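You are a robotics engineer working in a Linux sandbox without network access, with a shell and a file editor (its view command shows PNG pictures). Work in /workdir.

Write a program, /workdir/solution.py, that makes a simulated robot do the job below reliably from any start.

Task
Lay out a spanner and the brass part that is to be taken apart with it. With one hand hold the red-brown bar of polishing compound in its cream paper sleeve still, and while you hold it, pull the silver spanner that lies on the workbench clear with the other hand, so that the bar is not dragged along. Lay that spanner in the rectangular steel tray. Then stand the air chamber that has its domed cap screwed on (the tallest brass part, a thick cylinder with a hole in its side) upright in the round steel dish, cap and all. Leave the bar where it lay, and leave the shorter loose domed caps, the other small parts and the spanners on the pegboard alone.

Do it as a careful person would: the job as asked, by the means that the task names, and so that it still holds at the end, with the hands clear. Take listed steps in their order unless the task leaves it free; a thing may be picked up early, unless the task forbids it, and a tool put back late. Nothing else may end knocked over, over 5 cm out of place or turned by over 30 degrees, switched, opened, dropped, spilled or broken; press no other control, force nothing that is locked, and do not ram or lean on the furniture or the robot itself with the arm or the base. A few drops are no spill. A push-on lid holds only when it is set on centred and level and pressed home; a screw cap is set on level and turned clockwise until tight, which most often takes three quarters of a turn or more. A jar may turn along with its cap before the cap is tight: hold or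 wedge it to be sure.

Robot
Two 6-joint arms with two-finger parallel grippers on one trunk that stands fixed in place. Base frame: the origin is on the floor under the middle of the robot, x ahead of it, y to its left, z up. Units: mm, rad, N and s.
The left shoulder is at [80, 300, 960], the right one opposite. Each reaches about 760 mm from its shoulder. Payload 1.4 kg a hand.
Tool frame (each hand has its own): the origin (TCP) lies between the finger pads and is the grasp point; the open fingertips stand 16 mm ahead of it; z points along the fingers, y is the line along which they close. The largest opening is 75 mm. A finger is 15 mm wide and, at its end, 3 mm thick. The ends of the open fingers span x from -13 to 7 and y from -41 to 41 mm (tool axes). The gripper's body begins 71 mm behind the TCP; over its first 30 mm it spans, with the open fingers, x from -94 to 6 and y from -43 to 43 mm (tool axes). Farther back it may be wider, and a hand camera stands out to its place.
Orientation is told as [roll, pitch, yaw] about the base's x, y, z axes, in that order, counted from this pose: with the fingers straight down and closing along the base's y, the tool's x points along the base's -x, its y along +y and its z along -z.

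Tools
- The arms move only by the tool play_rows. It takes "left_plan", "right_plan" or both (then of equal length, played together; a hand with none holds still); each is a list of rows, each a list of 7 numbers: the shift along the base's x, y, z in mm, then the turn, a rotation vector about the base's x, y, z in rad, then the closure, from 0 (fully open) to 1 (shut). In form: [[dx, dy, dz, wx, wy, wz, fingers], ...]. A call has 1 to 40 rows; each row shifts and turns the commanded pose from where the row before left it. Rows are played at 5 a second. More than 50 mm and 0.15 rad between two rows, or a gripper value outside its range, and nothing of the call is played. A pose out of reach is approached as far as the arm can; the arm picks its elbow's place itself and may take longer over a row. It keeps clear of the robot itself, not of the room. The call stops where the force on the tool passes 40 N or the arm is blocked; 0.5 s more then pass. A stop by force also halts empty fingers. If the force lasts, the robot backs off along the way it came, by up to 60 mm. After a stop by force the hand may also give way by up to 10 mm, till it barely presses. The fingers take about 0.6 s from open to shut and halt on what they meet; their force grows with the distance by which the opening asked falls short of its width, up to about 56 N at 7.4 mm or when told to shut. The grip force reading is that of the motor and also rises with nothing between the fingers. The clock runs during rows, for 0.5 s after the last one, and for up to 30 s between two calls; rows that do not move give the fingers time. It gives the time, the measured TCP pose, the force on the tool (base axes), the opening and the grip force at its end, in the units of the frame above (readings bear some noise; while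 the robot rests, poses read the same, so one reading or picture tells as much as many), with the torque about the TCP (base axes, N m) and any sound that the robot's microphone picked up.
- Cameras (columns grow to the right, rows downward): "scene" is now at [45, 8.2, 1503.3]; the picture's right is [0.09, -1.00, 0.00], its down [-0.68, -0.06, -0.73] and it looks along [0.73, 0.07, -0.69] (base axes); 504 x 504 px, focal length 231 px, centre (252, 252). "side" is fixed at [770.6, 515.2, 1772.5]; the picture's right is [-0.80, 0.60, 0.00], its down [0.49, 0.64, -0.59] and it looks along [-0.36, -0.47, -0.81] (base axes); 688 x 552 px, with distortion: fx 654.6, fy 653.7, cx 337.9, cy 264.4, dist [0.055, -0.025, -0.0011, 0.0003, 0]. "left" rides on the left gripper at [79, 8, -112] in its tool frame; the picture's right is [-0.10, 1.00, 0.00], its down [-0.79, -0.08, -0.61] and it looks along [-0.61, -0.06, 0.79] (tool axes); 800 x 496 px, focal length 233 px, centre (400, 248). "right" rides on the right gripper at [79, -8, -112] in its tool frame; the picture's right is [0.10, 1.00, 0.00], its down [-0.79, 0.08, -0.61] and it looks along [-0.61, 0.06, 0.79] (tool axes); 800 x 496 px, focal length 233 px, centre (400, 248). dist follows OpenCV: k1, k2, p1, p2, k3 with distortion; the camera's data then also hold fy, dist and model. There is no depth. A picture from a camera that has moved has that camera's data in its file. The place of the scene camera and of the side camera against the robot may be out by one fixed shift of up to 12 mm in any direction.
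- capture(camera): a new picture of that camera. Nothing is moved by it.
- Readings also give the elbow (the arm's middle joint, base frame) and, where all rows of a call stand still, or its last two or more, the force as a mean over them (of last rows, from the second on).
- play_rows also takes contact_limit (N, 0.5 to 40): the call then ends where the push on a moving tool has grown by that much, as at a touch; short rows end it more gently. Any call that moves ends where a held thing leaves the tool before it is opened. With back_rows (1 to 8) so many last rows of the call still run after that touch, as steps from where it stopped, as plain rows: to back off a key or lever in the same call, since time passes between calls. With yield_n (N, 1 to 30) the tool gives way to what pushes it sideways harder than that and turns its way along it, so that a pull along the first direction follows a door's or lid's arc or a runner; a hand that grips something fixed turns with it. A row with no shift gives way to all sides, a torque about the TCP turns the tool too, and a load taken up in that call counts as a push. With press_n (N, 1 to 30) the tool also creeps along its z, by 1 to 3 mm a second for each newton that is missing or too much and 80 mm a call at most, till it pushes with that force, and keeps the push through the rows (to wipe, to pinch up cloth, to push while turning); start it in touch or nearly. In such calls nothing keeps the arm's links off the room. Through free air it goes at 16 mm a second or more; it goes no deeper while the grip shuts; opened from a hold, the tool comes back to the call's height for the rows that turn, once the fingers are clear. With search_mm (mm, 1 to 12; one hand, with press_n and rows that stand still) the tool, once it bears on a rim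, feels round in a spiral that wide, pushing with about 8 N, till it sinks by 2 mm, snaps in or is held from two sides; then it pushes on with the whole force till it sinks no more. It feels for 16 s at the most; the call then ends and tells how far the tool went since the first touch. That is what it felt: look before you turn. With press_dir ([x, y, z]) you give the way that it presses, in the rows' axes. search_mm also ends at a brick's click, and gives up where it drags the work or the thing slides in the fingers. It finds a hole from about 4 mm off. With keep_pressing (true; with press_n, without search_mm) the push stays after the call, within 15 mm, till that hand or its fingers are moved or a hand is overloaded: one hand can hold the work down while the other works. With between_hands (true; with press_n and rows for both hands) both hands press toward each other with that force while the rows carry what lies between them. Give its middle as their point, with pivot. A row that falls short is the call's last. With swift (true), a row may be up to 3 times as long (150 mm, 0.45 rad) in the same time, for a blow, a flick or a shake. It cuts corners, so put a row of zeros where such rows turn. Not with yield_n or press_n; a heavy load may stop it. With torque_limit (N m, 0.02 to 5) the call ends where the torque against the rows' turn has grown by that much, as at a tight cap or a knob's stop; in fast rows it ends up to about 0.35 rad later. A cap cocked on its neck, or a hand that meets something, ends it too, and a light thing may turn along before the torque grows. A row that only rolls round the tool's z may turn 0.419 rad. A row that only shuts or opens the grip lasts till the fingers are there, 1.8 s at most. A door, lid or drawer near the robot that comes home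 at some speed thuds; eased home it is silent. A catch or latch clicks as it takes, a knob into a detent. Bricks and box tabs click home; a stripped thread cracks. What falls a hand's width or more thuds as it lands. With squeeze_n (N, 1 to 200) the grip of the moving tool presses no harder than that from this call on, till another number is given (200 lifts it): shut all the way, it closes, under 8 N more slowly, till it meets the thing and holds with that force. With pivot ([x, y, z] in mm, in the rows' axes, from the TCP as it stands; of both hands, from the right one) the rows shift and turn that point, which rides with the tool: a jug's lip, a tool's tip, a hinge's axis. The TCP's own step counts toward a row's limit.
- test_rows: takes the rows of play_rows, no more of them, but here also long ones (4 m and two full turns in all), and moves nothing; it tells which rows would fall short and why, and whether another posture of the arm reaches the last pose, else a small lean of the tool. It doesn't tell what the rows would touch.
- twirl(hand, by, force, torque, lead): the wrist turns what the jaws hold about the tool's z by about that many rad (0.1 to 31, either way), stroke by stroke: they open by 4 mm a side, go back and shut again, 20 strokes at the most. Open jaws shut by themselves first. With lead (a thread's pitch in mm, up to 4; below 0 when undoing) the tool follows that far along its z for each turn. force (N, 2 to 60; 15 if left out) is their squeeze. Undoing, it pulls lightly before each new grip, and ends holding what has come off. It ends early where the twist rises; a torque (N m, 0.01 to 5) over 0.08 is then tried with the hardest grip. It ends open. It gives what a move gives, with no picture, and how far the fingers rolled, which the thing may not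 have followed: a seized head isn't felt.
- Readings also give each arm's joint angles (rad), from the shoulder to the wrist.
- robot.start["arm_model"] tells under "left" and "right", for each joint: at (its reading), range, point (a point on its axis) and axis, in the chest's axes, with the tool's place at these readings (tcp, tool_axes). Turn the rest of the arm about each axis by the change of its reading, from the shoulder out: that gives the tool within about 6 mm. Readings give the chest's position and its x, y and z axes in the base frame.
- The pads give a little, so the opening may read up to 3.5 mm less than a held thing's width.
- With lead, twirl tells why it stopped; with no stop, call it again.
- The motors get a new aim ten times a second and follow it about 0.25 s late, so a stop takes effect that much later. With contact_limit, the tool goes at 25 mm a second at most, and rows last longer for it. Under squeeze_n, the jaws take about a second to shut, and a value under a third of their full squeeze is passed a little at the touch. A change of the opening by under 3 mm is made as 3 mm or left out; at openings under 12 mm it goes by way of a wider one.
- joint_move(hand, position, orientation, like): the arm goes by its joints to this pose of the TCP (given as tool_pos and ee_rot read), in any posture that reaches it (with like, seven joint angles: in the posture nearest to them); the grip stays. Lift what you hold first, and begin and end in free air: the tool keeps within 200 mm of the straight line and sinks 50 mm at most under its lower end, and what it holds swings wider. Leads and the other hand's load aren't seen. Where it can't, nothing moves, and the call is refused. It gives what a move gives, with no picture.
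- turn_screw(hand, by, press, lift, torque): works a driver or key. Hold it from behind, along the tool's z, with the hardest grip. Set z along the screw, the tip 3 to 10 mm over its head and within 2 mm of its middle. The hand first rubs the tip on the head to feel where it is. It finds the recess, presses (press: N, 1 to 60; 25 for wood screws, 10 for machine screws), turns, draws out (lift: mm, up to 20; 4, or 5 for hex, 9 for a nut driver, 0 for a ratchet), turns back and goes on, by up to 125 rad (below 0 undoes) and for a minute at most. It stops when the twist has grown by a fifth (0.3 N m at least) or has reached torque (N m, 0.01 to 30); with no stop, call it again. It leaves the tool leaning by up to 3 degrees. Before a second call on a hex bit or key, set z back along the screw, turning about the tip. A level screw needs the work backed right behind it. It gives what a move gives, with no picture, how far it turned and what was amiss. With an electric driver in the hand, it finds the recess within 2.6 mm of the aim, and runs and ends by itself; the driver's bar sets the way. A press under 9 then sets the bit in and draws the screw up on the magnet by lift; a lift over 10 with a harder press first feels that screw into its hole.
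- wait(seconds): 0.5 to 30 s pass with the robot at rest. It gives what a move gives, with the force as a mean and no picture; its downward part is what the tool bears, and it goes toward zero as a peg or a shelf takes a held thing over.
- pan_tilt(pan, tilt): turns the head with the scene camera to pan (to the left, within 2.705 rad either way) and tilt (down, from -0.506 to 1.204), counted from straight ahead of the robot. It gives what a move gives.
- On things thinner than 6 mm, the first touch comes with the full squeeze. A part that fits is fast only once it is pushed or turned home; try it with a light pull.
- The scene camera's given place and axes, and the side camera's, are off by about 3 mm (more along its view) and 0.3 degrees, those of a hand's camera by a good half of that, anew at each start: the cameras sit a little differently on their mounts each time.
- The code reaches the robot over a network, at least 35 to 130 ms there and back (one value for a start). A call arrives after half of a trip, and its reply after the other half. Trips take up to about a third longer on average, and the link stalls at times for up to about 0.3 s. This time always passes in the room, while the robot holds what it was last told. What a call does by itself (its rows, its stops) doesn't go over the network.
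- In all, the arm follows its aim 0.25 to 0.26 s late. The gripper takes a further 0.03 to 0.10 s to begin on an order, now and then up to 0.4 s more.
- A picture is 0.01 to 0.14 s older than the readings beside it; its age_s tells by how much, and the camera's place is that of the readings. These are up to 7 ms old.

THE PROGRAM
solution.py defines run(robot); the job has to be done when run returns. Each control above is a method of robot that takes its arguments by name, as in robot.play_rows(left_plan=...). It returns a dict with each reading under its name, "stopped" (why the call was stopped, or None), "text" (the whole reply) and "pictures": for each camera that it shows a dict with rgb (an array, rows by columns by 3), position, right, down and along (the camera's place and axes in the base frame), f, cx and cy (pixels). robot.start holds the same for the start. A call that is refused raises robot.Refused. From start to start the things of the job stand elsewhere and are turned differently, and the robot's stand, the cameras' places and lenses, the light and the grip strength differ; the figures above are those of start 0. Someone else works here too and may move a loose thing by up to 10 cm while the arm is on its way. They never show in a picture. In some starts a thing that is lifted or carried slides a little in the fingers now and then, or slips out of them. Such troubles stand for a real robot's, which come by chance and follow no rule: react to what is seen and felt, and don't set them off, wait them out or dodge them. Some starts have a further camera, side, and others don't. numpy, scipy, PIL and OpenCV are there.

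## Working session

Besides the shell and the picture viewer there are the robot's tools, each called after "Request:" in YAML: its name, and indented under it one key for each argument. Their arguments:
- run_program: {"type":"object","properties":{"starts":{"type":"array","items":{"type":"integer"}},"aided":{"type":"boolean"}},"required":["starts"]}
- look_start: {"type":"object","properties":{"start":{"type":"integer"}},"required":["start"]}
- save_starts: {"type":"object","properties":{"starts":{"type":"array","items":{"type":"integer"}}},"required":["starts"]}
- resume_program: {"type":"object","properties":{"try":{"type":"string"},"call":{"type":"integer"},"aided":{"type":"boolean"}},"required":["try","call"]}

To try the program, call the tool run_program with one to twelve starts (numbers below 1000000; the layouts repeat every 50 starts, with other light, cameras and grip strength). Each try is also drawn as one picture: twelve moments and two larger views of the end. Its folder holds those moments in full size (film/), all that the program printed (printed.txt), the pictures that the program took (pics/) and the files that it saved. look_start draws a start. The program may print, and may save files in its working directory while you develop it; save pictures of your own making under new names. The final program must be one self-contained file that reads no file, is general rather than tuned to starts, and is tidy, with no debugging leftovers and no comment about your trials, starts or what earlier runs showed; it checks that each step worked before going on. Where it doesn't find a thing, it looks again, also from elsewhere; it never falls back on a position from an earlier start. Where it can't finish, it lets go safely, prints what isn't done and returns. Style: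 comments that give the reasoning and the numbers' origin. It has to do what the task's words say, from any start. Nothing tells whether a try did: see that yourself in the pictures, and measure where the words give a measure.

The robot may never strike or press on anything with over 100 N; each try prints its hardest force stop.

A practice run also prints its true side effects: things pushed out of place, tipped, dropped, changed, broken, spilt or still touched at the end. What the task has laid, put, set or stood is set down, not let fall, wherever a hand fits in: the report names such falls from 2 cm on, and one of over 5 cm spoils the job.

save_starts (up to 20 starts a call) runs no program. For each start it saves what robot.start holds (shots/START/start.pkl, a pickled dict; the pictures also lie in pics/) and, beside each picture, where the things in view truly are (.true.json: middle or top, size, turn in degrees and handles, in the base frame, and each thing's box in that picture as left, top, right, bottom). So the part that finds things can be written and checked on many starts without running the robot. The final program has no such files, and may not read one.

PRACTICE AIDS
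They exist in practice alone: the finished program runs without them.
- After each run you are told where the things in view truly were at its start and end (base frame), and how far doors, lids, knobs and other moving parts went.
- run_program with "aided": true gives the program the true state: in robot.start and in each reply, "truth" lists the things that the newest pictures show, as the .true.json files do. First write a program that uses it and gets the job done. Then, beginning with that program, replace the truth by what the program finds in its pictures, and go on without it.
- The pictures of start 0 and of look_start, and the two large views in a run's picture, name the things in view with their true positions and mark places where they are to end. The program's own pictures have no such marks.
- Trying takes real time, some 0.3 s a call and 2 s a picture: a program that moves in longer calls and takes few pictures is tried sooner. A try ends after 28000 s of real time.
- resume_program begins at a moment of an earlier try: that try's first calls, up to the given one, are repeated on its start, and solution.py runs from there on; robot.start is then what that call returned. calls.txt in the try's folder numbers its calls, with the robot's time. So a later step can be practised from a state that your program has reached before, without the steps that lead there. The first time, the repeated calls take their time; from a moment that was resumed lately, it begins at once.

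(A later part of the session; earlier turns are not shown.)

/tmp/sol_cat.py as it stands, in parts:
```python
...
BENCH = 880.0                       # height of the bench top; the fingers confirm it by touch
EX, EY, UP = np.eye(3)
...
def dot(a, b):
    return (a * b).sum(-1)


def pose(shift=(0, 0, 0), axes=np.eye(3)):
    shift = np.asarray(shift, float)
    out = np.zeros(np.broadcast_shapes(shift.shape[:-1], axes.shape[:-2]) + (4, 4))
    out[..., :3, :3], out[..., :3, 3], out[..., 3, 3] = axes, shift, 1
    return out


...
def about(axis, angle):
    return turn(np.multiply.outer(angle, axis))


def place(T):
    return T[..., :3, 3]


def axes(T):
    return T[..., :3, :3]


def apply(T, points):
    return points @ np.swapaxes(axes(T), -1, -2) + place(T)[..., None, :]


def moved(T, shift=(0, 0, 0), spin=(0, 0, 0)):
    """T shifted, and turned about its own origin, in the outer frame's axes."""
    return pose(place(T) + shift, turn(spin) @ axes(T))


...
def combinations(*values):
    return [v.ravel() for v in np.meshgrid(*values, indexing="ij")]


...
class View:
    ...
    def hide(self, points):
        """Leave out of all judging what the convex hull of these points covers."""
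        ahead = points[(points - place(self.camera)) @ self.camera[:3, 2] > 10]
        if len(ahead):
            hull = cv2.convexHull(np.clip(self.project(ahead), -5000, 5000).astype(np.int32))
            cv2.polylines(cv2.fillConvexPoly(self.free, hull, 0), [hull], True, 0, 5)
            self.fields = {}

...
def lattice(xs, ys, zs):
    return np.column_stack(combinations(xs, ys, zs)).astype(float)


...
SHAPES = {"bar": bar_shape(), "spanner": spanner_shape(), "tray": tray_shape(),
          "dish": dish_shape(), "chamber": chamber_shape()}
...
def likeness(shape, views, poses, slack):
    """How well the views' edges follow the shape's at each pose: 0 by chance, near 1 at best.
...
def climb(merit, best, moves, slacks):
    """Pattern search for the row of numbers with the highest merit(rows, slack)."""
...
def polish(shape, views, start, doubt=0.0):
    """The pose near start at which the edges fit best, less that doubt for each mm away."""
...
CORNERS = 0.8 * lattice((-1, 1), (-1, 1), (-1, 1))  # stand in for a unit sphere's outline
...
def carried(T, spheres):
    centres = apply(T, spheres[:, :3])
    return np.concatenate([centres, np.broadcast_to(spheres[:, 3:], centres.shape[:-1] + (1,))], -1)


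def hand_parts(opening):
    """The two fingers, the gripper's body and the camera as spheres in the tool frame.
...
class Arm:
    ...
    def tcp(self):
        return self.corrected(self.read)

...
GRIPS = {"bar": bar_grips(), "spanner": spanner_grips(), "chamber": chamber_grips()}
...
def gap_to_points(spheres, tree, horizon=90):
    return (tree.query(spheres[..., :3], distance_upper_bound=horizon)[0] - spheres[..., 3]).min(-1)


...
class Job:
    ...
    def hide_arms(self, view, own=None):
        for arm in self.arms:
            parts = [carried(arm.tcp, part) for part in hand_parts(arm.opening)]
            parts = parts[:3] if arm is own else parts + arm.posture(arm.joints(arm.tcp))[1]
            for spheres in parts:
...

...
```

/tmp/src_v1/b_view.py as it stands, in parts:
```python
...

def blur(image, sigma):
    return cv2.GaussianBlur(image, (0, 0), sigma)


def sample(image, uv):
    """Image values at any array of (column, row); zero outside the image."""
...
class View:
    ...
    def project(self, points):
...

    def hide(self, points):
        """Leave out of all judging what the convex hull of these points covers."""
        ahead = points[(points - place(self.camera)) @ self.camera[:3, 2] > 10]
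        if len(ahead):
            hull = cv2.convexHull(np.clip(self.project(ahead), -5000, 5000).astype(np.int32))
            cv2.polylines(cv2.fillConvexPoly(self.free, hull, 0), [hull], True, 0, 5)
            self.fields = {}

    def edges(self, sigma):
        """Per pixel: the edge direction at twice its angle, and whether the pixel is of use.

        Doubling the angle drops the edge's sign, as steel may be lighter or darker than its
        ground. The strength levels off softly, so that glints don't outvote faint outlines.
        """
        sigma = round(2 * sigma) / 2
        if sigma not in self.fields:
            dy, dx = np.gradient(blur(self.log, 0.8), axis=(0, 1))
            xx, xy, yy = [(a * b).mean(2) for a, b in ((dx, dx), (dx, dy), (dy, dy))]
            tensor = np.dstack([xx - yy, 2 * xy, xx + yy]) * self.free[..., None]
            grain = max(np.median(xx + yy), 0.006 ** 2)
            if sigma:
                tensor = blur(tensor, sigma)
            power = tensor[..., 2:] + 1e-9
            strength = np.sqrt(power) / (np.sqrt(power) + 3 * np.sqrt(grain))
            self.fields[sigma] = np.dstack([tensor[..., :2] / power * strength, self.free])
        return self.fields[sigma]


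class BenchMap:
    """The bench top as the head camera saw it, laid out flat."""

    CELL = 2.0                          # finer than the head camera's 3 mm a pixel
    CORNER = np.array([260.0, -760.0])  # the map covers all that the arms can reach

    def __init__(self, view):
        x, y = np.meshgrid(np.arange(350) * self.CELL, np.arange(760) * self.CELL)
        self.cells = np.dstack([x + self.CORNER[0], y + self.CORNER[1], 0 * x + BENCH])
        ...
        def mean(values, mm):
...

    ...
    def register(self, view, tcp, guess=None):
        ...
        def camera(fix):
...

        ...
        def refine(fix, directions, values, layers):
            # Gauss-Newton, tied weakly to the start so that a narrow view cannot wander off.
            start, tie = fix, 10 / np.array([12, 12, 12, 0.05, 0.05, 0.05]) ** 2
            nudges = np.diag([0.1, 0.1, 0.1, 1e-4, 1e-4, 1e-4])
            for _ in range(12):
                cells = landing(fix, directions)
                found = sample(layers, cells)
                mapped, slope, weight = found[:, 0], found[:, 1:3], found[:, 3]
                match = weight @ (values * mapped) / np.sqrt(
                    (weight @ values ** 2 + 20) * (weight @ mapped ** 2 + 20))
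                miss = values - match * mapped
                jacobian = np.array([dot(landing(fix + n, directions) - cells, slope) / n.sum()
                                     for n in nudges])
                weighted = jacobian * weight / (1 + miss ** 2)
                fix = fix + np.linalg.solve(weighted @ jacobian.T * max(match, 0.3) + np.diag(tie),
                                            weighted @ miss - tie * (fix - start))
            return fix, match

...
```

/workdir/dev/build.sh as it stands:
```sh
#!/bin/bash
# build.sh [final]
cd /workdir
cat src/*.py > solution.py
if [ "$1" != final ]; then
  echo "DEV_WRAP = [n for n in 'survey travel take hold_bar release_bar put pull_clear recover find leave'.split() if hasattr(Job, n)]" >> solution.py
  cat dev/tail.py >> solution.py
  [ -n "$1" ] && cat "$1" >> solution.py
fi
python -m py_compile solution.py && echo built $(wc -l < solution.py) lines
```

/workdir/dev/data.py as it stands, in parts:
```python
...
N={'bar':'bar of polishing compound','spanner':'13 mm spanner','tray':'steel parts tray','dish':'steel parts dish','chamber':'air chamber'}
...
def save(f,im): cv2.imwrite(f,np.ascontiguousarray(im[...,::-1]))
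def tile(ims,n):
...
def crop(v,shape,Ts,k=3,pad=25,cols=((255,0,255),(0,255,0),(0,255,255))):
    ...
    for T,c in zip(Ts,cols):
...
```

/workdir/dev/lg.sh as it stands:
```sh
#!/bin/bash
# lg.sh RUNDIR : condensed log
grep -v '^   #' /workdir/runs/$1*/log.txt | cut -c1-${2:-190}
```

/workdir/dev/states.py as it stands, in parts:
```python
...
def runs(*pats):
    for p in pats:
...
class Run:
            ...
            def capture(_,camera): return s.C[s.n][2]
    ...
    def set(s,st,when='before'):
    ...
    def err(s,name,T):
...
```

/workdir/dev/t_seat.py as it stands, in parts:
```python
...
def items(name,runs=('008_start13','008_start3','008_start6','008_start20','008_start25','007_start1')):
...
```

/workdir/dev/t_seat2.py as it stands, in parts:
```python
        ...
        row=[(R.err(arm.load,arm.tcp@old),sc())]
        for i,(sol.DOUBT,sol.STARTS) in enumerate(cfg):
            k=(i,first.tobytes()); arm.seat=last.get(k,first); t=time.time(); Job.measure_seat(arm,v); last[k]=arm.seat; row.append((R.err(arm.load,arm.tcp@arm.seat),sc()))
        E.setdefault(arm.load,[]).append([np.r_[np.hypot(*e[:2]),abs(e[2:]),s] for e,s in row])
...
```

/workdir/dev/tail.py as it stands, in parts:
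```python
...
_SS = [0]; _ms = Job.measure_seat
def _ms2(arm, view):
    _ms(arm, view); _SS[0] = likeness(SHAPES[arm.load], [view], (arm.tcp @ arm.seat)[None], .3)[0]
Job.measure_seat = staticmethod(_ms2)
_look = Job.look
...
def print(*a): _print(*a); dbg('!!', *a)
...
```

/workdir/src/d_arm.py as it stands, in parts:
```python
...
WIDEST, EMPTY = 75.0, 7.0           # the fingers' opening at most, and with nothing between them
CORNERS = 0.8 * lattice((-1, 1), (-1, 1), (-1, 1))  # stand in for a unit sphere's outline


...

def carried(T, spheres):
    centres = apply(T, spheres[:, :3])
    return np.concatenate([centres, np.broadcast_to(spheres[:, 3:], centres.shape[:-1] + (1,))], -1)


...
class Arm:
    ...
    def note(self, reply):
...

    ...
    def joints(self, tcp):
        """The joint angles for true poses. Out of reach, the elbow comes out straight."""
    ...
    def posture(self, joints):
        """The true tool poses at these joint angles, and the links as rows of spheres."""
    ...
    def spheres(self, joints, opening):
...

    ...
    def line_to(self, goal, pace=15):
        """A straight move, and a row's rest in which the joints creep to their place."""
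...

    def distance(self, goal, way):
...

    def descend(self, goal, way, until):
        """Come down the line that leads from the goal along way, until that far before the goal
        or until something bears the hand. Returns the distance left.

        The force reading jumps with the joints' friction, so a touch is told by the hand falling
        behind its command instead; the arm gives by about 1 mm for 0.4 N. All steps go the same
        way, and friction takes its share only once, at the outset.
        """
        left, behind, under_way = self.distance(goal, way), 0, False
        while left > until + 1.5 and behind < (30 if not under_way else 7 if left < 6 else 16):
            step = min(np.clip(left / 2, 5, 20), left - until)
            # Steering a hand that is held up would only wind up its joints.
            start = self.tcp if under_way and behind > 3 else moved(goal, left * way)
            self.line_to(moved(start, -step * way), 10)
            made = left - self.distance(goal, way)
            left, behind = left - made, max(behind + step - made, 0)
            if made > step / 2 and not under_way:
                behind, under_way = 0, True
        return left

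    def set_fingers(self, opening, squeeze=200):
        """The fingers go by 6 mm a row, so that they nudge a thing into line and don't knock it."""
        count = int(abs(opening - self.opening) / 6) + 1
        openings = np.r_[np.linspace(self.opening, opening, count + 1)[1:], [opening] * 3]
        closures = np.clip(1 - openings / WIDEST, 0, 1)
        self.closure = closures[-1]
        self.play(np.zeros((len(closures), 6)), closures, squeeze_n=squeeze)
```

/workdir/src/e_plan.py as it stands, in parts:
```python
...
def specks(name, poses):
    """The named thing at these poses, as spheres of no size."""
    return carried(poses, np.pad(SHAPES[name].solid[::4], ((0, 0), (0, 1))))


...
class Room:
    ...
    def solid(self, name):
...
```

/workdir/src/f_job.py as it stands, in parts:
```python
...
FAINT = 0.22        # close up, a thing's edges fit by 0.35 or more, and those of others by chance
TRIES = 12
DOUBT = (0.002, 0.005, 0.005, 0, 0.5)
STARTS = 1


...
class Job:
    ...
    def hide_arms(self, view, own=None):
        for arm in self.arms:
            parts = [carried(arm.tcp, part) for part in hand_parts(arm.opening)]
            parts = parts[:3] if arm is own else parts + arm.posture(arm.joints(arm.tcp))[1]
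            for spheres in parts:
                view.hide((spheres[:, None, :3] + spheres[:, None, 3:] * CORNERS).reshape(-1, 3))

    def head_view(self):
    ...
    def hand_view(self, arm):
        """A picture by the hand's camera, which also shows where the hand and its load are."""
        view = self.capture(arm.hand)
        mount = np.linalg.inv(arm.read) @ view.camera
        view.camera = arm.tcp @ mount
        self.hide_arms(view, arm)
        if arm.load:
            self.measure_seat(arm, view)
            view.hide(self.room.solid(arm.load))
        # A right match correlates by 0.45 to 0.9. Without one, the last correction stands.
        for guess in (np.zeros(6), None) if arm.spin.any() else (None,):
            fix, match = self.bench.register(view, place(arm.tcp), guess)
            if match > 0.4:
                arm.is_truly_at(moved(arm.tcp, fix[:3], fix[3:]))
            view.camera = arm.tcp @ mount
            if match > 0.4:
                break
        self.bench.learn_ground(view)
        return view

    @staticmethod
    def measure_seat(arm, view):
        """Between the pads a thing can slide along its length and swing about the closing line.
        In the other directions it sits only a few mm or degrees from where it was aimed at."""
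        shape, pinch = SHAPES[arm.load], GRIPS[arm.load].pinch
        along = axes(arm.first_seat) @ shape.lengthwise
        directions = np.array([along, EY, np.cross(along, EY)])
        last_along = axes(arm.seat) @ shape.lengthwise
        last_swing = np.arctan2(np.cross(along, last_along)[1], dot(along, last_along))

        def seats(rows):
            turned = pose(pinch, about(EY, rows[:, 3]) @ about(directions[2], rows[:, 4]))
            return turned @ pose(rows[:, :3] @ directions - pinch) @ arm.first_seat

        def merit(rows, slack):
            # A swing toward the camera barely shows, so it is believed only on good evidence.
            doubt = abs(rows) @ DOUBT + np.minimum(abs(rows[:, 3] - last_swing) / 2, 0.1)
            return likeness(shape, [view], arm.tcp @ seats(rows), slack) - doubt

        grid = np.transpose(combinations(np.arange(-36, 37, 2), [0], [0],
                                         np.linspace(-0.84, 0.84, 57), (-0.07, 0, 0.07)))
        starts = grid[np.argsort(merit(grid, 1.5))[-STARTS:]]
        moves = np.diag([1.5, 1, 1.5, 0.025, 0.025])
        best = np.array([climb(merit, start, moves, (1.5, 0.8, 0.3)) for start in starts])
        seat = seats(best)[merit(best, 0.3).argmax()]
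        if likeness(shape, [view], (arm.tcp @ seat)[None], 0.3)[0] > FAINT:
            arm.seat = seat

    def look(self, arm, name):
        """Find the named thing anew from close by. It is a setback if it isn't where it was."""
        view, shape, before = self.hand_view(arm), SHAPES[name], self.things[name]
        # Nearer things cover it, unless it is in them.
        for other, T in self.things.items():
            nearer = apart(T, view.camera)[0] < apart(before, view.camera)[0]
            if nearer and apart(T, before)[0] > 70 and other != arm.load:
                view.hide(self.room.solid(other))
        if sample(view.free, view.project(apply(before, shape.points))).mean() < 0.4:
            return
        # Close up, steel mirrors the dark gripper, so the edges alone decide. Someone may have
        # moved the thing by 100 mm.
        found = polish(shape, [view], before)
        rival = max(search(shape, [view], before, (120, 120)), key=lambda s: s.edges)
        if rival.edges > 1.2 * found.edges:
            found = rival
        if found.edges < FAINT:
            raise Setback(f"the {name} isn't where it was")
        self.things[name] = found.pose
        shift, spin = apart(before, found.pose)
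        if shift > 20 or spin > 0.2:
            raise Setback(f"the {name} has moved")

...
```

View /tmp/o.png

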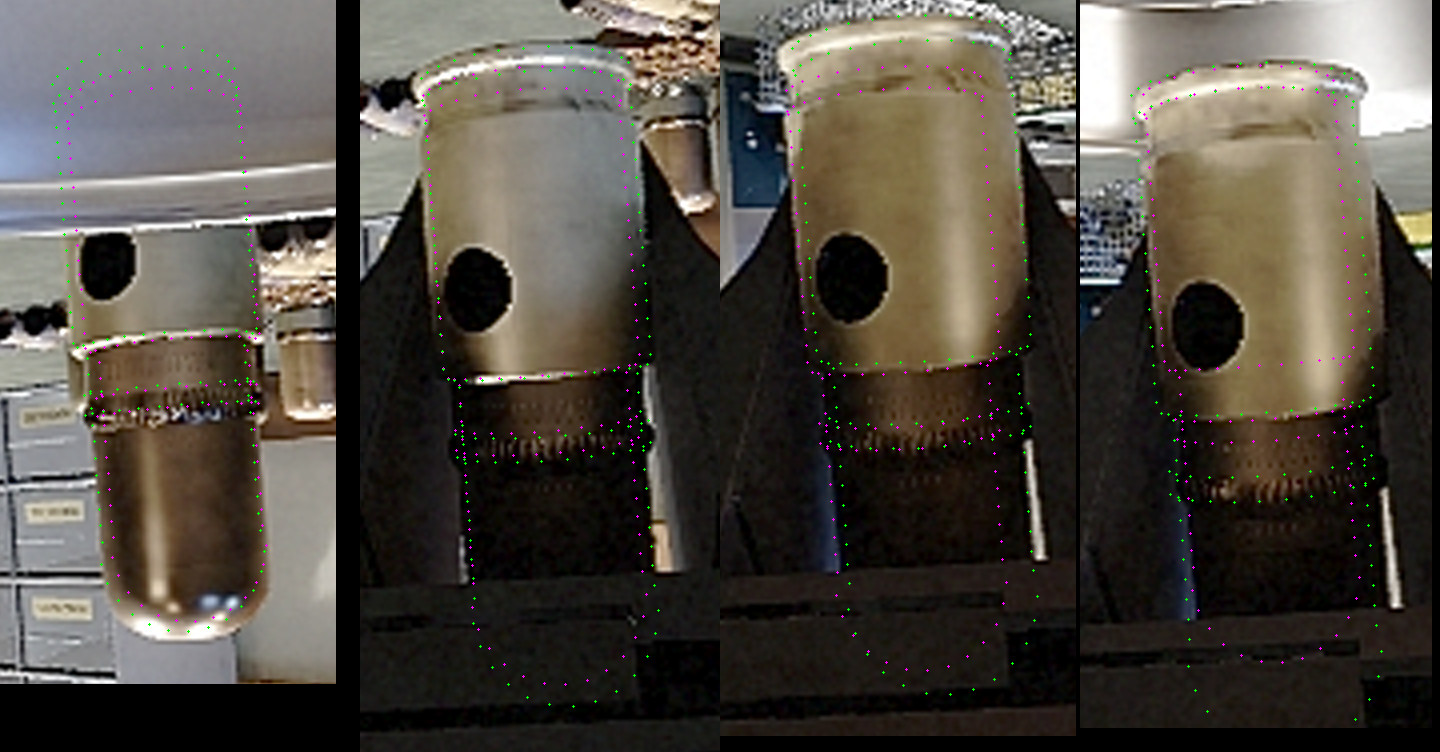

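```bash
cd /workdir; python - <<'E'
s=open('src/f_job.py').read()
old=s[s.index('    @staticmethod\n    def measure_seat'):s.index('    def look(self')]
new='''    @staticmethod
    def measure_seat(arm, view):
        """Find how the load sits in the fingers, where it may have slid or swung."""
        shape, pinch, play = SHAPES[arm.load], GRIPS[arm.load].pinch, SEAT_PLAY[arm.load]
        along = axes(arm.first_seat) @ shape.lengthwise
        directions = np.array([along, EY, np.cross(along, EY)])
        last_along = axes(arm.seat) @ shape.lengthwise
        last_swing = np.arctan2(np.cross(along, last_along)[1], dot(along, last_along))

        def seats(rows):
            turned = pose(pinch, about(EY, rows[:, 4]) @ about(directions[2], rows[:, 3]))
            return turned @ pose(rows[:, :3] @ directions - pinch) @ arm.first_seat

        def merit(rows, slack):
            # A swing toward the camera barely shows, so it is believed only on good evidence.
            doubt = (0.02 * abs(rows[:, :4] / play).sum(1)
                     + np.minimum(abs(rows[:, 4] - last_swing) / 2, 0.1))
            return likeness(shape, [view], arm.tcp @ seats(rows), slack) - doubt

        # Glints run along both things and make false peaks, so several are climbed.
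        slides = np.transpose(combinations(np.arange(-36, 37, 2), [0], [0], [0],
                                           np.linspace(-0.84, 0.84, 57)))
        peaks = []
        for deep, askew in ((0, 0), (1, 0), (-1, 0), (2, 0), (-2, 0), (0, 1.5), (0, -1.5)):
            rows = slides + np.r_[(0, 0, deep, askew) * play, 0]
            peaks.append(climb(merit, rows[merit(rows, 1.5).argmax()],
                               np.diag([1.5, 1, 1.5, 0.025, 0.025]), (1.5, 0.8, 0.3)))
        seat = seats(np.array(peaks))[merit(np.array(peaks), 0.3).argmax()]
        if likeness(shape, [view], (arm.tcp @ seat)[None], 0.3)[0] > FAINT:
            arm.seat = seat

'''
s=s.replace(old,new).replace("DOUBT = (0.002, 0.005, 0.005, 0, 0.5)\nSTARTS = 1\n","""# How far a held thing commonly sits from where it was aimed at: along its length, along the
# closing line, square to both, and askew about that last direction (rad).
SEAT_PLAY = {"spanner": np.array([10, 4, 2, 0.05]), "chamber": np.array([10, 4, 7, 0.02])}
"""); open('src/f_job.py','w').write(s)
s=open('dev/t_seat2.py').read()
s=s.replace("for i,(sol.DOUBT,sol.STARTS) in enumerate(cfg):\n","for i,pl in enumerate(cfg):\n            sol.SEAT_PLAY.update(spanner=np.array(pl[0]),chamber=np.array(pl[1]))\n")
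open('dev/t_seat2.py','w').write(s)
E
cd dev; export OMP_NUM_THREADS=1 OPENBLAS_NUM_THREADS=1; timeout 570 python t_seat2.py "[((10,4,2,.05),(10,4,7,.02)),((10,3,1.5,.05),(10,2,7,.02))]"
```

```text
start12 136 ch [  -8   -4   -0    0   -1] 0.28 [  -8   -4   -0    0   -1] 0.30 [  -8   -4   -0    0   -1] 0.29
start0 102 ch [   4   -5   -2    0    1] 0.35 [   4   -5   -1    0    1] 0.36 [   9   -9  -23    0   52] 0.54
start10 45 sp [  -2   -1    2   -5    1] 0.09 [   1    6    1    1    1] 0.40 [   1    6    1    1    1] 0.40
start10 47 sp [   5    4    2   -4    3] 0.23 [   2    2    2    1    1] 0.36 [   3    3    1    1    1] 0.38
start10 51 sp [  -3  -10    4   -5   -1] 0.25 [   1    1    2    1   -0] 0.41 [   1    1    2    1   -1] 0.40
start13 112 ch [   6   -5    0    0    0] 0.24 [  -2    2   -0    0    1] 0.32 [  -2    2   -0    0    1] 0.32
start13 114 ch [  10   10    3    0    1] 0.24 [  13   11    4    0    2] 0.35 [   0   -2    1    0    1] 0.30
start13 118 ch [  11   15   -5    0   -2] 0.28 [  -1    0    0    0   -1] 0.30 [  -1    0    1    0   -1] 0.31
start13 124 ch [   8   10    2    0   -1] 0.33 [   7    9    2    0   -1] 0.35 [   7   10    2    0   -1] 0.35
start13 128 ch [   8   10    3    0   -1] 0.12 [  12   15   -5    0   -1] 0.27 [  -0   -1    1    0   -1] 0.28
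start13 130 ch [  10   13   -4    0   -1] 0.23 [  12    8    3    0   -1] 0.34 [  11   10    3    0   -1] 0.32
start13 132 ch [  14  -14  -12    0   -3] 0.26 [   6    2   -7    0   -2] 0.35 [   6    2   -6    0   -2] 0.35
start13 136 ch [  15  -11  -11    0   -5] 0.19 [   6    5   -5    0   -2] 0.28 [   6    5   -5    0   -3] 0.27
start13 148 ch [   7  -15   -7    0   -1] -0.02 [  -2    1   -1    0    1] 0.07 [  -2    1   -1    0   -0] 0.07
start17 119 ch [   0    0   -0    0    0] 0.38 [   5    0   -3    0    4] 0.46 [   3    0   -2    0    2] 0.45
start17 132 ch [   7   -1   -5    0   -1] 0.36 [  13   -6  -28    0   46] 0.58 [  13   -6  -28    0   46] 0.58
spanner 37
[[4.12 2.34 1.61 1.31 0.45]
 [3.13 1.87 0.96 0.96 0.51]
 [3.16 1.91 0.91 0.97 0.51]]
chamber 29
[[ 9.22  3.83  0.    1.45  0.32]
 [ 7.21  5.66  0.    8.75  0.36]
 [ 5.89  7.    0.   13.    0.36]]
0.5957450866699219
```

```bash
cd /workdir/dev; cat > a_.py <<'E'
from states import *
ims=[]
for run,n in (('013_start0',102),('013_start17',132),('013_start13',124),('013_start13',130)):
    R=next(runs(run)); st=next(s for s in R.S if s['n']==n)
    arm=R.set(st,'after'); v=R.job.capture(arm.hand); v.camera=arm.tcp@np.linalg.inv(arm.read)@v.camera; R.job.hide_arms(v,arm)
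    T=arm.tcp@arm.seat; T2=moved(T,-R.err('chamber',T)[:3]); sol.SEAT_PLAY['chamber']=np.array((10,2,7,.02)); Job.measure_seat(arm,v); T=arm.tcp@arm.seat
    v.log=np.where(v.free[...,None]>0,v.log,v.log*.5+[2.5,1.5,1.5])
    ims.append(crop(v,SHAPES['chamber'],[T2,T],k=3,pad=35,cols=((0,255,0),(255,0,255))))
save('/tmp/o.png',tile(ims,4))
E
python a_.py
```

```text
(no output)
```

View /tmp/o.png

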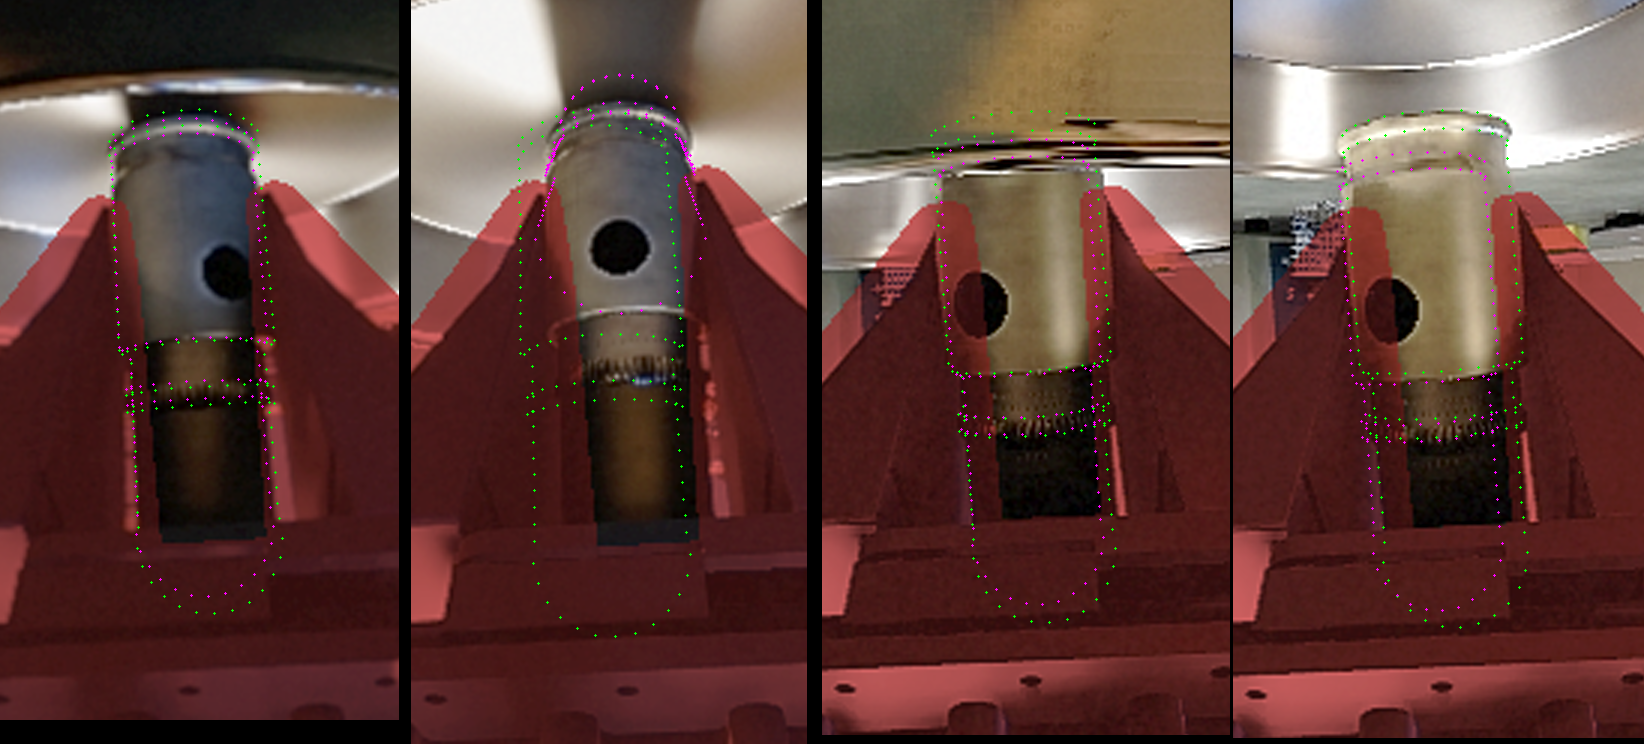

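```bash
cd /workdir; python - <<'E'
s=open('src/f_job.py').read()
s=s.replace("np.linspace(-0.84, 0.84, 57)","np.linspace(-0.51, 0.51, 35)")
s=s.replace("""            doubt = (0.02 * abs(rows[:, :4] / play).sum(1)
""","""            # Seen end on, a shape would fit any one sharp edge, so swings end at 0.55 rad.
            doubt = (0.02 * abs(rows[:, :4] / play).sum(1) + (abs(rows[:, 4]) > 0.55)
""")
open('src/f_job.py','w').write(s)
s=open('dev/t_seat2.py').read()
s=s.replace("            sol.SEAT_PLAY.update","""            v=R.job.capture(arm.hand); v.camera=arm.tcp@np.linalg.inv(arm.read)@v.camera
            for sp in [carried(arm.tcp,p) for p in hand_parts(arm.opening)][pl[2]:3]: v.hide((sp[:,None,:3]+sp[:,None,3:]*CORNERS).reshape(-1,3))
            sol.SEAT_PLAY.update""")
open('dev/t_seat2.py','w').write(s)
E
cd dev; export OMP_NUM_THREADS=1 OPENBLAS_NUM_THREADS=1; timeout 570 python t_seat2.py "[((10,3,1.5,.05),(10,2,7,.02),k) for k in (0,2,3)]"
```

```text
start12 136 ch [  -8   -4   -0    0   -1] 0.28 [  -8   -4   -0    0   -1] 0.29 [  -9   -2    0    0   -1] 0.37 [  -8   -2    0    0   -1] 0.34
start0 46 sp [   2    0    2   -0    1] 0.46 [   1    0    1    0    1] 0.51 [  -8    1    3   -3    0] 0.26 [  -8    1    3   -3    0] 0.26
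start0 51 sp [   5    3    3    0   -1] 0.47 [   4    3    3    1   -1] 0.51 [   5    5    2    1   -1] 0.35 [   5    5    2    1   -1] 0.35
start0 57 sp [  -1   -4    3    0   -1] 0.33 [   2    0    2    0   -1] 0.36 [   6    4    1   -0   -1] 0.28 [   6    4    1   -0   -1] 0.28
start10 45 sp [  -2   -1    2   -5    1] 0.09 [   1    6    1    1    1] 0.40 [   1    2    2    0    1] 0.41 [   1    2    2    0    1] 0.41
start10 47 sp [   5    4    2   -4    3] 0.23 [   3    3    1    1    1] 0.38 [   4    7    2    0    2] 0.34 [   4    7    2    0    2] 0.35
start10 51 sp [  -3  -10    4   -5   -1] 0.25 [   1    1    2    1   -1] 0.40 [   2    1    2    0   -1] 0.33 [   2    1    2    0   -1] 0.33
start13 112 ch [   6   -5    0    0    0] 0.24 [  -2    2   -0    0    1] 0.32 [  -3    2   -0    0    1] 0.44 [  -3    2   -0    0    3] 0.40
start13 114 ch [  10   10    3    0    1] 0.24 [   0   -2    1    0    1] 0.30 [  -1   -3    0    0    1] 0.46 [  -2   -4    0    0    1] 0.41
start13 118 ch [  11   15   -5    0   -2] 0.28 [  -1    0    1    0   -1] 0.31 [  -2   -1    0    0   -1] 0.45 [  -2   -1    1    0   -1] 0.40
start13 124 ch [   8   10    2    0   -1] 0.33 [   7   10    2    0   -1] 0.35 [   7    9    2    0   -1] 0.42 [   4    5    1    0   -1] 0.37
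start13 128 ch [   8   10    3    0   -1] 0.12 [  -0   -1    1    0   -1] 0.28 [  -2   -2    1    0   -1] 0.42 [  -2   -2    1    0   -1] 0.38
start13 130 ch [  10   13   -4    0   -1] 0.23 [  11   10    3    0   -1] 0.32 [  -2   -2    1    0   -1] 0.44 [  -2   -2    1    0   -0] 0.40
start13 132 ch [  14  -14  -12    0   -3] 0.26 [   6    2   -6    0   -2] 0.35 [   5    2   -6    0   -2] 0.53 [   5    2   -6    0   -3] 0.48
start13 136 ch [  15  -11  -11    0   -5] 0.19 [   6    5   -5    0   -3] 0.27 [   6    5   -5    0   -4] 0.46 [   6    5   -5    0   -4] 0.41
start13 148 ch [   7  -15   -7    0   -1] -0.02 [  -2    1   -1    0   -0] 0.07 [  -2   -4   17    0    2] 0.45 [   0   -7   17    0   -1] 0.32
start17 132 ch [   7   -1   -5    0   -1] 0.36 [   7   -1   -5    0   -1] 0.36 [   6    1   -4    0    2] 0.50 [   6    0   -4    0    1] 0.46
start23 130 ch [  -2    1   -0    0    1] 0.39 [  -2   -1    0    0    2] 0.41 [  -5   -3    2    0    4] 0.47 [  -2   -1    0    0    2] 0.42
spanner 37
[[4.12 2.34 1.61 1.31 0.45]
 [3.16 1.91 0.91 0.97 0.51]
 [3.71 1.98 0.83 0.94 0.44]
 [3.71 1.98 0.83 0.94 0.44]]
chamber 29
[[9.22 3.83 0.   1.45 0.32]
 [4.96 2.25 0.   1.37 0.35]
 [4.66 3.78 0.   1.52 0.44]
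 [4.06 3.7  0.   1.21 0.4 ]]
0.46073317527770996
```

```bash
cd /workdir; python - <<'E'
s=open('src/b_view.py').read()
old=s[s.index('    def hide(self'):s.index('    def edges(self')]
new='''    def hide(self, spheres):
        """Leave out of all judging what the convex hull of these spheres covers."""
        points = (spheres[:, None, :3] + spheres[:, None, 3:] * CORNERS).reshape(-1, 3)
        ahead = points[(points - place(self.camera)) @ self.camera[:3, 2] > 10]
        if len(ahead):
            hull = cv2.convexHull(np.clip(self.project(ahead), -5000, 5000).astype(np.int32))
            cv2.polylines(cv2.fillConvexPoly(self.free, hull, 0), [hull], True, 0, 5)
            self.fields = {}

'''
s=s.replace(old,new)
s=s.replace('''def blur(image''','''CORNERS = 0.8 * np.column_stack(combinations(*[(-1, 1)] * 3))   # stand in for a unit sphere


def blur(image''',1)
open('src/b_view.py','w').write(s)
s=open('src/d_arm.py').read()
s=s.replace("CORNERS = 0.8 * lattice((-1, 1), (-1, 1), (-1, 1))  # stand in for a unit sphere's outline\n","")
s=s.replace('''def carried(T, spheres):''','''def swollen(points, radius):
    return np.column_stack([points, np.full(len(points), radius)])


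def carried(T, spheres):''')
open('src/d_arm.py','w').write(s)
s=open('src/e_plan.py').read()
s=s.replace("np.pad(SHAPES[name].solid[::4], ((0, 0), (0, 1)))","swollen(SHAPES[name].solid[::4], 0)")
open('src/e_plan.py','w').write(s)
s=open('src/f_job.py').read()
s=s.replace('''                view.hide((spheres[:, None, :3] + spheres[:, None, 3:] * CORNERS).reshape(-1, 3))
''','''                view.hide(spheres)

    def hide_nearer(self, view, name):
        """Leave out the parts of other things that may cover the named one, such as a rim."""
        distances = {other: np.linalg.norm(self.room.solid(other) - place(view.camera), axis=1)
                     for other in self.things}
        for other in set(distances) - {name}:
            nearer = distances[other] < np.median(distances[name]) - 20
            for sphere in swollen(self.room.solid(other)[nearer], 6):
                view.hide(sphere[None])
''')
s=s.replace('''        self.hide_arms(view, arm)
        if arm.load:
            self.measure_seat(arm, view)
            view.hide(self.room.solid(arm.load))
''','''        if arm.load:
            self.measure_seat(arm, view)
            view.hide(swollen(self.room.solid(arm.load), 0))
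        self.hide_arms(view, arm)
''')
s=s.replace('''    @staticmethod
    def measure_seat(arm, view):
        """Find how the load sits in the fingers, where it may have slid or swung."""
''','''    def measure_seat(self, arm, view):
        """Find how the load sits in the fingers, where it may have slid or swung."""
        # The fingers cover the spanner's far end, but the chamber shows well against them.
        for part in hand_parts(arm.opening)[2 * (arm.load == "chamber"):3]:
            view.hide(carried(arm.tcp, part))
        self.hide_nearer(view, arm.load)
''')
old=s[s.index("        # Nearer things cover it"):s.index("        if sample(view.free, view.project(apply(before")]
s=s.replace(old,"        self.hide_nearer(view, name)\n")
s=s.replace('np.array([10, 4, 2, 0.05]), "chamber": np.array([10, 4, 7, 0.02])','np.array([10, 3, 1.5, 0.05]), "chamber": np.array([10, 2, 7, 0.02])')
open('src/f_job.py','w').write(s)
s=open('dev/t_seat2.py').read()
s=s.replace("""            for sp in [carried(arm.tcp,p) for p in hand_parts(arm.opening)][pl[2]:3]: v.hide((sp[:,None,:3]+sp[:,None,3:]*CORNERS).reshape(-1,3))\n""","").replace("Job.measure_seat","R.job.measure_seat")
open('dev/t_seat2.py','w').write(s)
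s=open('dev/tail.py').read()
s=s.replace("def _ms2(arm, view):\n    _ms(arm, view);","def _ms2(job, arm, view):\n    _ms(job, arm, view);").replace("staticmethod(_ms2)","_ms2")
open('dev/tail.py','w').write(s)
E
cd dev; export OMP_NUM_THREADS=1 OPENBLAS_NUM_THREADS=1; timeout 570 python t_seat2.py "[((10,3,1.5,.05),(10,2,7,.02))]"
```

```text
start12 136 ch [  -8   -4   -0    0   -1] 0.28 [ -12    1    1    0   -1] 0.36
start0 57 sp [  -1   -4    3    0   -1] 0.33 [  13   11    5    1    1] 0.30
start10 45 sp [  -2   -1    2   -5    1] 0.09 [   1    6    1    1    1] 0.40
start10 47 sp [   5    4    2   -4    3] 0.23 [   3    3    1    1    1] 0.37
start10 51 sp [  -3  -10    4   -5   -1] 0.25 [   1    3    2    1   -1] 0.41
start13 112 ch [   6   -5    0    0    0] 0.24 [  -3    2   -0    0    1] 0.44
start13 114 ch [  10   10    3    0    1] 0.24 [  -1   -3    0    0    1] 0.46
start13 118 ch [  11   15   -5    0   -2] 0.28 [  -2   -1    0    0   -1] 0.45
start13 124 ch [   8   10    2    0   -1] 0.33 [  -4   -5   -0    0   -0] 0.46
start13 128 ch [   8   10    3    0   -1] 0.12 [  -2   -2    1    0   -1] 0.42
start13 130 ch [  10   13   -4    0   -1] 0.23 [  -2   -2    1    0   -1] 0.44
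start13 132 ch [  14  -14  -12    0   -3] 0.26 [   5    2   -6    0   -2] 0.53
start13 136 ch [  15  -11  -11    0   -5] 0.19 [   6    5   -5    0   -4] 0.46
start13 148 ch [   7  -15   -7    0   -1] -0.02 [  -3    1   -2    0   -0] 0.32
start17 132 ch [   7   -1   -5    0   -1] 0.36 [   6    1   -4    0    2] 0.50
start23 130 ch [  -2    1   -0    0    1] 0.39 [  -6   -4    2    0    3] 0.42
spanner 37
[[4.12 2.34 1.61 1.31 0.45]
 [4.18 2.05 1.02 1.01 0.49]]
chamber 29
[[9.22 3.83 0.   1.45 0.32]
 [4.51 2.19 0.   1.43 0.44]]
0.5023238658905029
```

```bash
cd /workdir; sed -i 's/nearer = distances\[other\] < np.median(distances\[name\]) - 20/nearer = distances[other] < np.percentile(distances[name], 10)/' src/f_job.py
sed -i 's|start, tie = fix, 10 / np.array(\[12, 12, 12, 0.05, 0.05, 0.05\]) \*\* 2|start, tie = fix, TIE[0] / np.array([TIE[1]] * 3 + [TIE[2]] * 3) ** 2|' src/b_view.py
sed -i 's/^class BenchMap:/TIE = (10, 12, 0.05)\n\n\nclass BenchMap:/' src/b_view.py; grep -n "TIE" src/b_view.py
cd dev; cat > t_reg.py <<'E'
from states import *
import sys
np.set_printoptions(precision=0,suppress=True,formatter={'float':lambda x:'%3.0f'%x})
cfg=eval(sys.argv[1]); pats=sys.argv[2:]
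M=[0]; reg=BenchMap.register
def reg2(*a): r=reg(*a); M[0]=r[1]; return r
BenchMap.register=reg2
E={}
for R in runs(*pats):
    chain={}; seats={}
    for st in R.S:
        row=[]
        for i,sol.TIE in enumerate(cfg):
            arm=R.set(st)
            if (i,arm.hand) in chain: arm.shift,arm.spin=chain[i,arm.hand]
            if arm.load:
                if i==0: R.job.__dict__.pop('measure_seat',None); arm.seat=seats.get(arm.first_seat.tobytes(),arm.first_seat)
                else: R.job.measure_seat=lambda a,v:None; arm.seat=seats[arm.first_seat.tobytes()]
            v=R.job.hand_view(arm); chain[i,arm.hand]=arm.shift,arm.spin
            if arm.load: seats[arm.first_seat.tobytes()]=arm.seat; e=R.err(arm.load,arm.tcp@arm.seat); kind='load'
            elif st['name']:
                n=st['name']; R.job.hide_nearer(v,n); e=R.err(n,polish(SHAPES[n],[v],R.job.things[n]).pose); kind='look'
            else: continue
            row.append((e[:3],M[0]))
        if row:
            E.setdefault(kind,[]).append([e for e,m in row])
            if max(np.linalg.norm(e) for e,m in row)>8: print(R.tag[4:],st['n'],kind,*['%s %.2f'%r for r in row])
np.set_printoptions(precision=2,formatter={})
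for n,e in E.items(): print(n,len(e),np.sqrt((np.array(e)**2).mean(0)).tolist())
pickle.dump(E,open('/tmp/E_%s.pkl'%pats[0],'wb'))
E
export OMP_NUM_THREADS=1 OPENBLAS_NUM_THREADS=1; C="[(10,12,.05),(40,5,.03),(160,5,.03),(600,5,.03)]"; (timeout 570 python t_reg.py "$C" 012 013_start0 013_start10 > /tmp/1.txt &  timeout 570 python t_reg.py "$C" 013_start13 013_start17 013_start23 > /tmp/2.txt; wait); cat /tmp/1.txt /tmp/2.txt | sed -E 's/([0-9]\.[0-9])[0-9]{4,}/\1/g'
```

```text
71:TIE = (10, 12, 0.05)
191:            start, tie = fix, TIE[0] / np.array([TIE[1]] * 3 + [TIE[2]] * 3) ** 2
start12 136 load [-12   4   1] 0.57 [-11   5   1] 0.53 [ -9   5   1] 0.52 [ -8   3   1] 0.51
start0 28 look [  8  -3   0] 0.68 [  6  -2   0] 0.68 [  1   0   0] 0.68 [  1   1   0] 0.69
start0 57 load [  9   5   6] 0.45 [ 13  11   5] 0.36 [ 11  13   5] 0.34 [ 10  14   4] 0.30
start10 47 load [  2   4   1] 0.62 [  2   5   0] 0.62 [  2   7  -0] 0.61 [  4   7  -0] 0.60
look 27 [[2.7, 2.1, 0.5], [2.4, 1.6, 0.3], [2.0, 1.5, 0.1], [2.0, 2.3, 0.4]]
load 33 [[3.4, 2.4, 1.9], [3.6, 3.1, 1.8], [3.3, 3.6, 1.7], [3.4, 3.9, 1.6]]
start13 25 look [  1  -0   0] 0.70 [  1   1   0] 0.70 [ -1   2   0] 0.69 [  3   9   0] 0.60
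start13 86 look [  4  -2  -2] 0.86 [  4  -2  -2] 0.86 [  5  -2  -7] 0.86 [  5  -2  -6] 0.86
start13 102 look [  8  -4   0] 0.28 [  8  -5   0] 0.29 [  7  -4   0] 0.28 [  8  -6   0] 0.26
start13 132 load [  5   2  -6] 0.46 [ -4   0   1] 0.41 [ -2  -2   5] 0.40 [ -3  -1   4] 0.40
start13 136 load [  5   5  -4] 0.42 [ -4  -1   1] 0.37 [ -1  -4   5] 0.26 [ -2  -2   4] 0.38
start13 153 look [ -1   0   0] 0.48 [  1 -12   0] 0.50 [  1 -14   0] 0.50 [ -1  -8   0] 0.45
start17 13 look [  1  -0   0] 0.65 [  0  -0   0] 0.65 [  0   4   0] 0.50 [  0  10   0] 0.43
start17 18 look [ -0  -1   0] 0.66 [ -0  -1   0] 0.66 [ -1   0   0] 0.66 [  0  10   0] 0.48
start17 29 look [  4 -12   0] 0.32 [  4 -11   0] 0.33 [  4 -11   0] 0.33 [  4 -11   0] 0.31
start23 130 load [ -7  -3   3] 0.57 [ -6  -4   2] 0.60 [ -6  -4   2] 0.60 [ -7  -4   3] 0.60
look 31 [[2.2, 2.6, 0.5], [2.2, 3.3, 0.6], [2.1, 3.6, 1.2], [2.3, 4.5, 1.2]]
load 33 [[2.9, 2.3, 2.2], [2.8, 1.9, 1.7], [3.0, 1.9, 2.0], [3.5, 2.0, 2.1]]
```

```bash
cd /workdir; sed -i 's|start, tie = fix, TIE\[0\] / np.array(\[TIE\[1\]\] \* 3 + \[TIE\[2\]\] \* 3) \*\* 2|start, tie = fix, 10 / np.array([6, 6, 6, 0.04, 0.04, 0.04]) ** 2|' src/b_view.py; python - <<'E'
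s=open('/workdir/src/b_view.py').read().replace("TIE = (10, 12, 0.05)\n\n\n",""); open('/workdir/src/b_view.py','w').write(s)
E
dev/lg.sh 013_start17 | sed -n '21,42p' | cut -c1-170;  dev/lg.sh 013_start0 | sed -n '21,34p' | cut -c1-170
```

```text
  descended to -2.9 (until 0), off line 3.4
  gripped 35.9
  56s take left spanner 2065
  grip u0 z17 yaw180 tilt0 pitch24
  60s travel left [394.    2.1 951.3]
  view #25 l m0.32 [ 0.7 -0.9  2.2] [0.9 0.  0.1]
  look spanner [403.6 -20.7 880. ] y119 t0 edge 0.52 col 0.56 free 1.00 true [401. -12. 884.] y120 t1
  descended to +25.1 (until 24), off line 0.3
  view #29 l m0.32 [ 0.7 -0.9  2.2] [0.9 0.  0.1]
  look spanner [406.9 -26.1 880. ] y119 t0 edge 0.46 col 0.47 free 1.00 true [401. -12. 884.] y120 t1
  descended to +5.1 (until -12), off line 1.6
  gripped 12.4
  95s pull_clear left
 109s put left
  view #42 l m0.41 [-3.4 -2.7  1.8] [ 1.7  0.5 -0. ] load spanner [442.7  85.7 919.5] y119 t3 sc 0.56 slip [ 5.5 -0.   0.1] -5 true [442.  93. 927.] y119 t1
 114s travel left [440.   89.6 954.3]
  view #44 l m0.63 [-1.4 -0.6  2.4] [ 1.4  0.2 -0.6] load spanner [442.1  92.5 942. ] y89 t1 sc 0.50 slip [ 5.6 -0.5 -1.2] -4 true [443.  96. 948.] y90 t2
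  descended to +30.3 (until 30), off line 0.3
  view #47 l m0.63 [0.5 1.3 0.1] [ 1.7  0.  -0.4] load spanner [441.7  91.7 908.3] y90 t0 sc 0.51 slip [ 5.7 -0.9 -1.5] -4 true [442.  96. 917.] y91 t2
  descended to -5.0 (until -15), off line 0.3
  view #56 l m0.53 [-1.2  2.5  1.8] [ 1.9  0.1 -0.5] load spanner [438.6  91.7 878.3] y90 t2 sc 0.58 slip [ 5.8 -0.9 -3.2] -6 true [440.  94. 884.] y91 t1
  view #61 l m0.53 [-2.8  4.1  4.4] [ 1.5  0.4 -0.9]
  descended to -2.2 (until 0), off line 3.1
  gripped 39.8
  53s take right spanner 2157
  grip u-0 z17 yaw-164 tilt6 pitch48
  56s travel right [594.5 -81.5 946.8]
  view #25 r m0.70 [ 2.  -9.4 -0.1] [ 1.1 -0.7 -0.6]
  look spanner [629.1 -90.4 880. ] y136 t0 edge 0.49 col 0.81 free 1.00 true [625. -85. 884.] y137 t1
  descended to +24.7 (until 24), off line 2.2
  view #28 r m0.68 [ 2.6 -7.9 -0.7] [ 1.  -0.7 -0.5]
  look spanner [634.7 -94.1 880. ] y135 t0 edge 0.41 col 0.63 free 0.90 true [625. -85. 884.] y137 t1
  descended to +0.6 (until -12), off line 1.7
  gripped 12.3
  85s pull_clear right
 101s put right
```

```bash
cd /workdir; python - <<'E'
s=open('src/d_arm.py').read()
old=s[s.index("    def descend("):s.index("    def set_fingers(")]
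new='''    def descend(self, goal, way, until):
        """Come down the line that leads from the goal along way, until that far before the goal
        or until something bears the hand. Returns the distance left.

        The force reading jumps with the joints' friction, so a touch is told by the hand falling
        behind its command instead; the arm gives by about 1 mm for 0.4 N. Friction swallows up
        to 30 mm at the outset, and after that up to half of a step.
        """
        left, behind, under_way = self.distance(goal, way), 0, False
        while left > until + 1.5 and behind < (30 if not under_way else 7 if left < 6 else 13):
            step, before = min(np.clip(left / 2, 5, 20), left - until), self.tcp
            # Steering a hand that is held up would only wind up its joints.
            start = before if under_way and behind > 3 else moved(goal, left * way)
            self.line_to(moved(start, -step * way), 10)
            lag = step + 2 * self.distance(before, UP) / way[2]
            left, behind = self.distance(goal, way), max(behind + lag, 0) * (under_way or lag > 0)
            under_way |= lag <= 0
        return left

'''
s=s.replace(old,new); open('src/d_arm.py','w').write(s)
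s=open('src/f_job.py').read()
s=s.replace("found = polish(shape, [view], before)\n        rival","found = polish(shape, [view], before, doubt=0.005)\n        rival")
open('src/f_job.py','w').write(s)
E
cd dev; cat > a_.py <<'E'
from states import *
R=next(runs('013_start10')); st=next(s for s in R.S if s['n']==29); arm=R.set(st,'after')
tree=cKDTree(R.job.room.solid('tray'))
for i in range(24,45):
    arm.note(R.C[i][2]); parts=[carried(arm.tcp,p) for p in hand_parts(arm.opening)]+arm.posture(arm.joints(arm.tcp))[1]
    print(i,[int(min(gap_to_points(p,tree),99)) for p in parts],[int((p[:,2]-p[:,3]).min()-BENCH) for p in parts])
E
python a_.py
```

```text
24 [99, 99, 99, 48, 99, 99, 99] [55, 61, 111, 67, 32, 212, 175]Traceback (most recent call last):
  File "/workdir/dev/a_.py", line 5, in <module>
    arm.note(R.C[i][2]); parts=[carried(arm.tcp,p) for p in hand_parts(arm.opening)]+arm.posture(arm.joints(arm.tcp))[1]
    ~~~~~~~~^^^^^^^^^^^
  File "/tmp/sol_cat.py", line 676, in note
    lean = Rotation.from_euler("xyz", reply[self.hand + "_ee_rot"]).as_matrix()
                                      ~~~~~^^^^^^^^^^^^^^^^^^^^^^^
KeyError: 'right_ee_rot'
```

```bash
cd /workdir/dev; sed -i 's/^    arm.note(R.C\[i\]\[2\]); /    if R.C[i][0]=="capture": continue\n    arm.note(R.C[i][2]); /' a_.py; python a_.py
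```

```text
24 [99, 99, 99, 48, 99, 99, 99] [55, 61, 111, 67, 32, 212, 175]
26 [99, 99, 99, 29, 99, 99, 99] [38, 44, 92, 45, 32, 207, 155]
27 [99, 99, 99, 19, 99, 99, 99] [26, 31, 80, 33, 32, 195, 143]
28 [99, 99, 99, 15, 99, 99, 99] [20, 25, 74, 28, 32, 190, 137]
30 [99, 99, 99, 10, 99, 99, 99] [17, 23, 72, 25, 32, 189, 135]
31 [99, 99, 99, 2, 99, 99, 99] [8, 14, 62, 16, 32, 180, 126]
32 [99, 99, 99, 0, 99, 99, 99] [4, 9, 59, 12, 32, 176, 122]
33 [99, 99, 99, -2, 99, 99, 99] [0, 6, 54, 7, 32, 171, 117]
34 [99, 99, 99, -2, 99, 99, 99] [0, 5, 53, 7, 32, 170, 117]
35 [99, 99, 99, -2, 99, 99, 99] [0, 6, 54, 7, 32, 170, 117]
36 [99, 99, 99, -4, 99, 99, 99] [0, 5, 52, 3, 32, 167, 114]
37 [99, 99, 99, -3, 99, 99, 99] [1, 3, 49, 0, 32, 162, 111]
38 [99, 99, 99, -3, 99, 99, 99] [1, 3, 49, 0, 32, 162, 111]
39 [99, 99, 99, -3, 99, 99, 99] [2, 4, 51, 2, 32, 165, 113]
40 [99, 99, 99, -2, 99, 99, 99] [2, 5, 53, 5, 32, 168, 115]
41 [99, 99, 99, -1, 99, 99, 99] [3, 6, 54, 6, 32, 170, 117]
42 [99, 99, 99, 0, 99, 99, 99] [12, 14, 61, 12, 32, 175, 124]
43 [99, 99, 99, 10, 99, 99, 99] [2, 4, 52, 4, 32, 167, 115]
44 [99, 99, 99, 29, 99, 99, 99] [38, 40, 88, 39, 32, 203, 151]
```

```bash
cd /workdir; dev/build.sh; cat > dev/sum.sh <<'E'
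#!/bin/bash
# sum.sh RUN : only the notable lines
for d in /workdir/runs/$1*; do echo "== ${d##*/}"; grep -h '^!!\|  grip \|Traceback\|Error\|^done\|stopped' $d/log.txt | cut -c1-120 | tr '\n' '|' | sed 's/  */ /g; s/Done: the spanner lies in the tray and the chamber stands in the dish/OK/'; echo; done
E
chmod +x dev/sum.sh
```

```text
built 1599 lines
```

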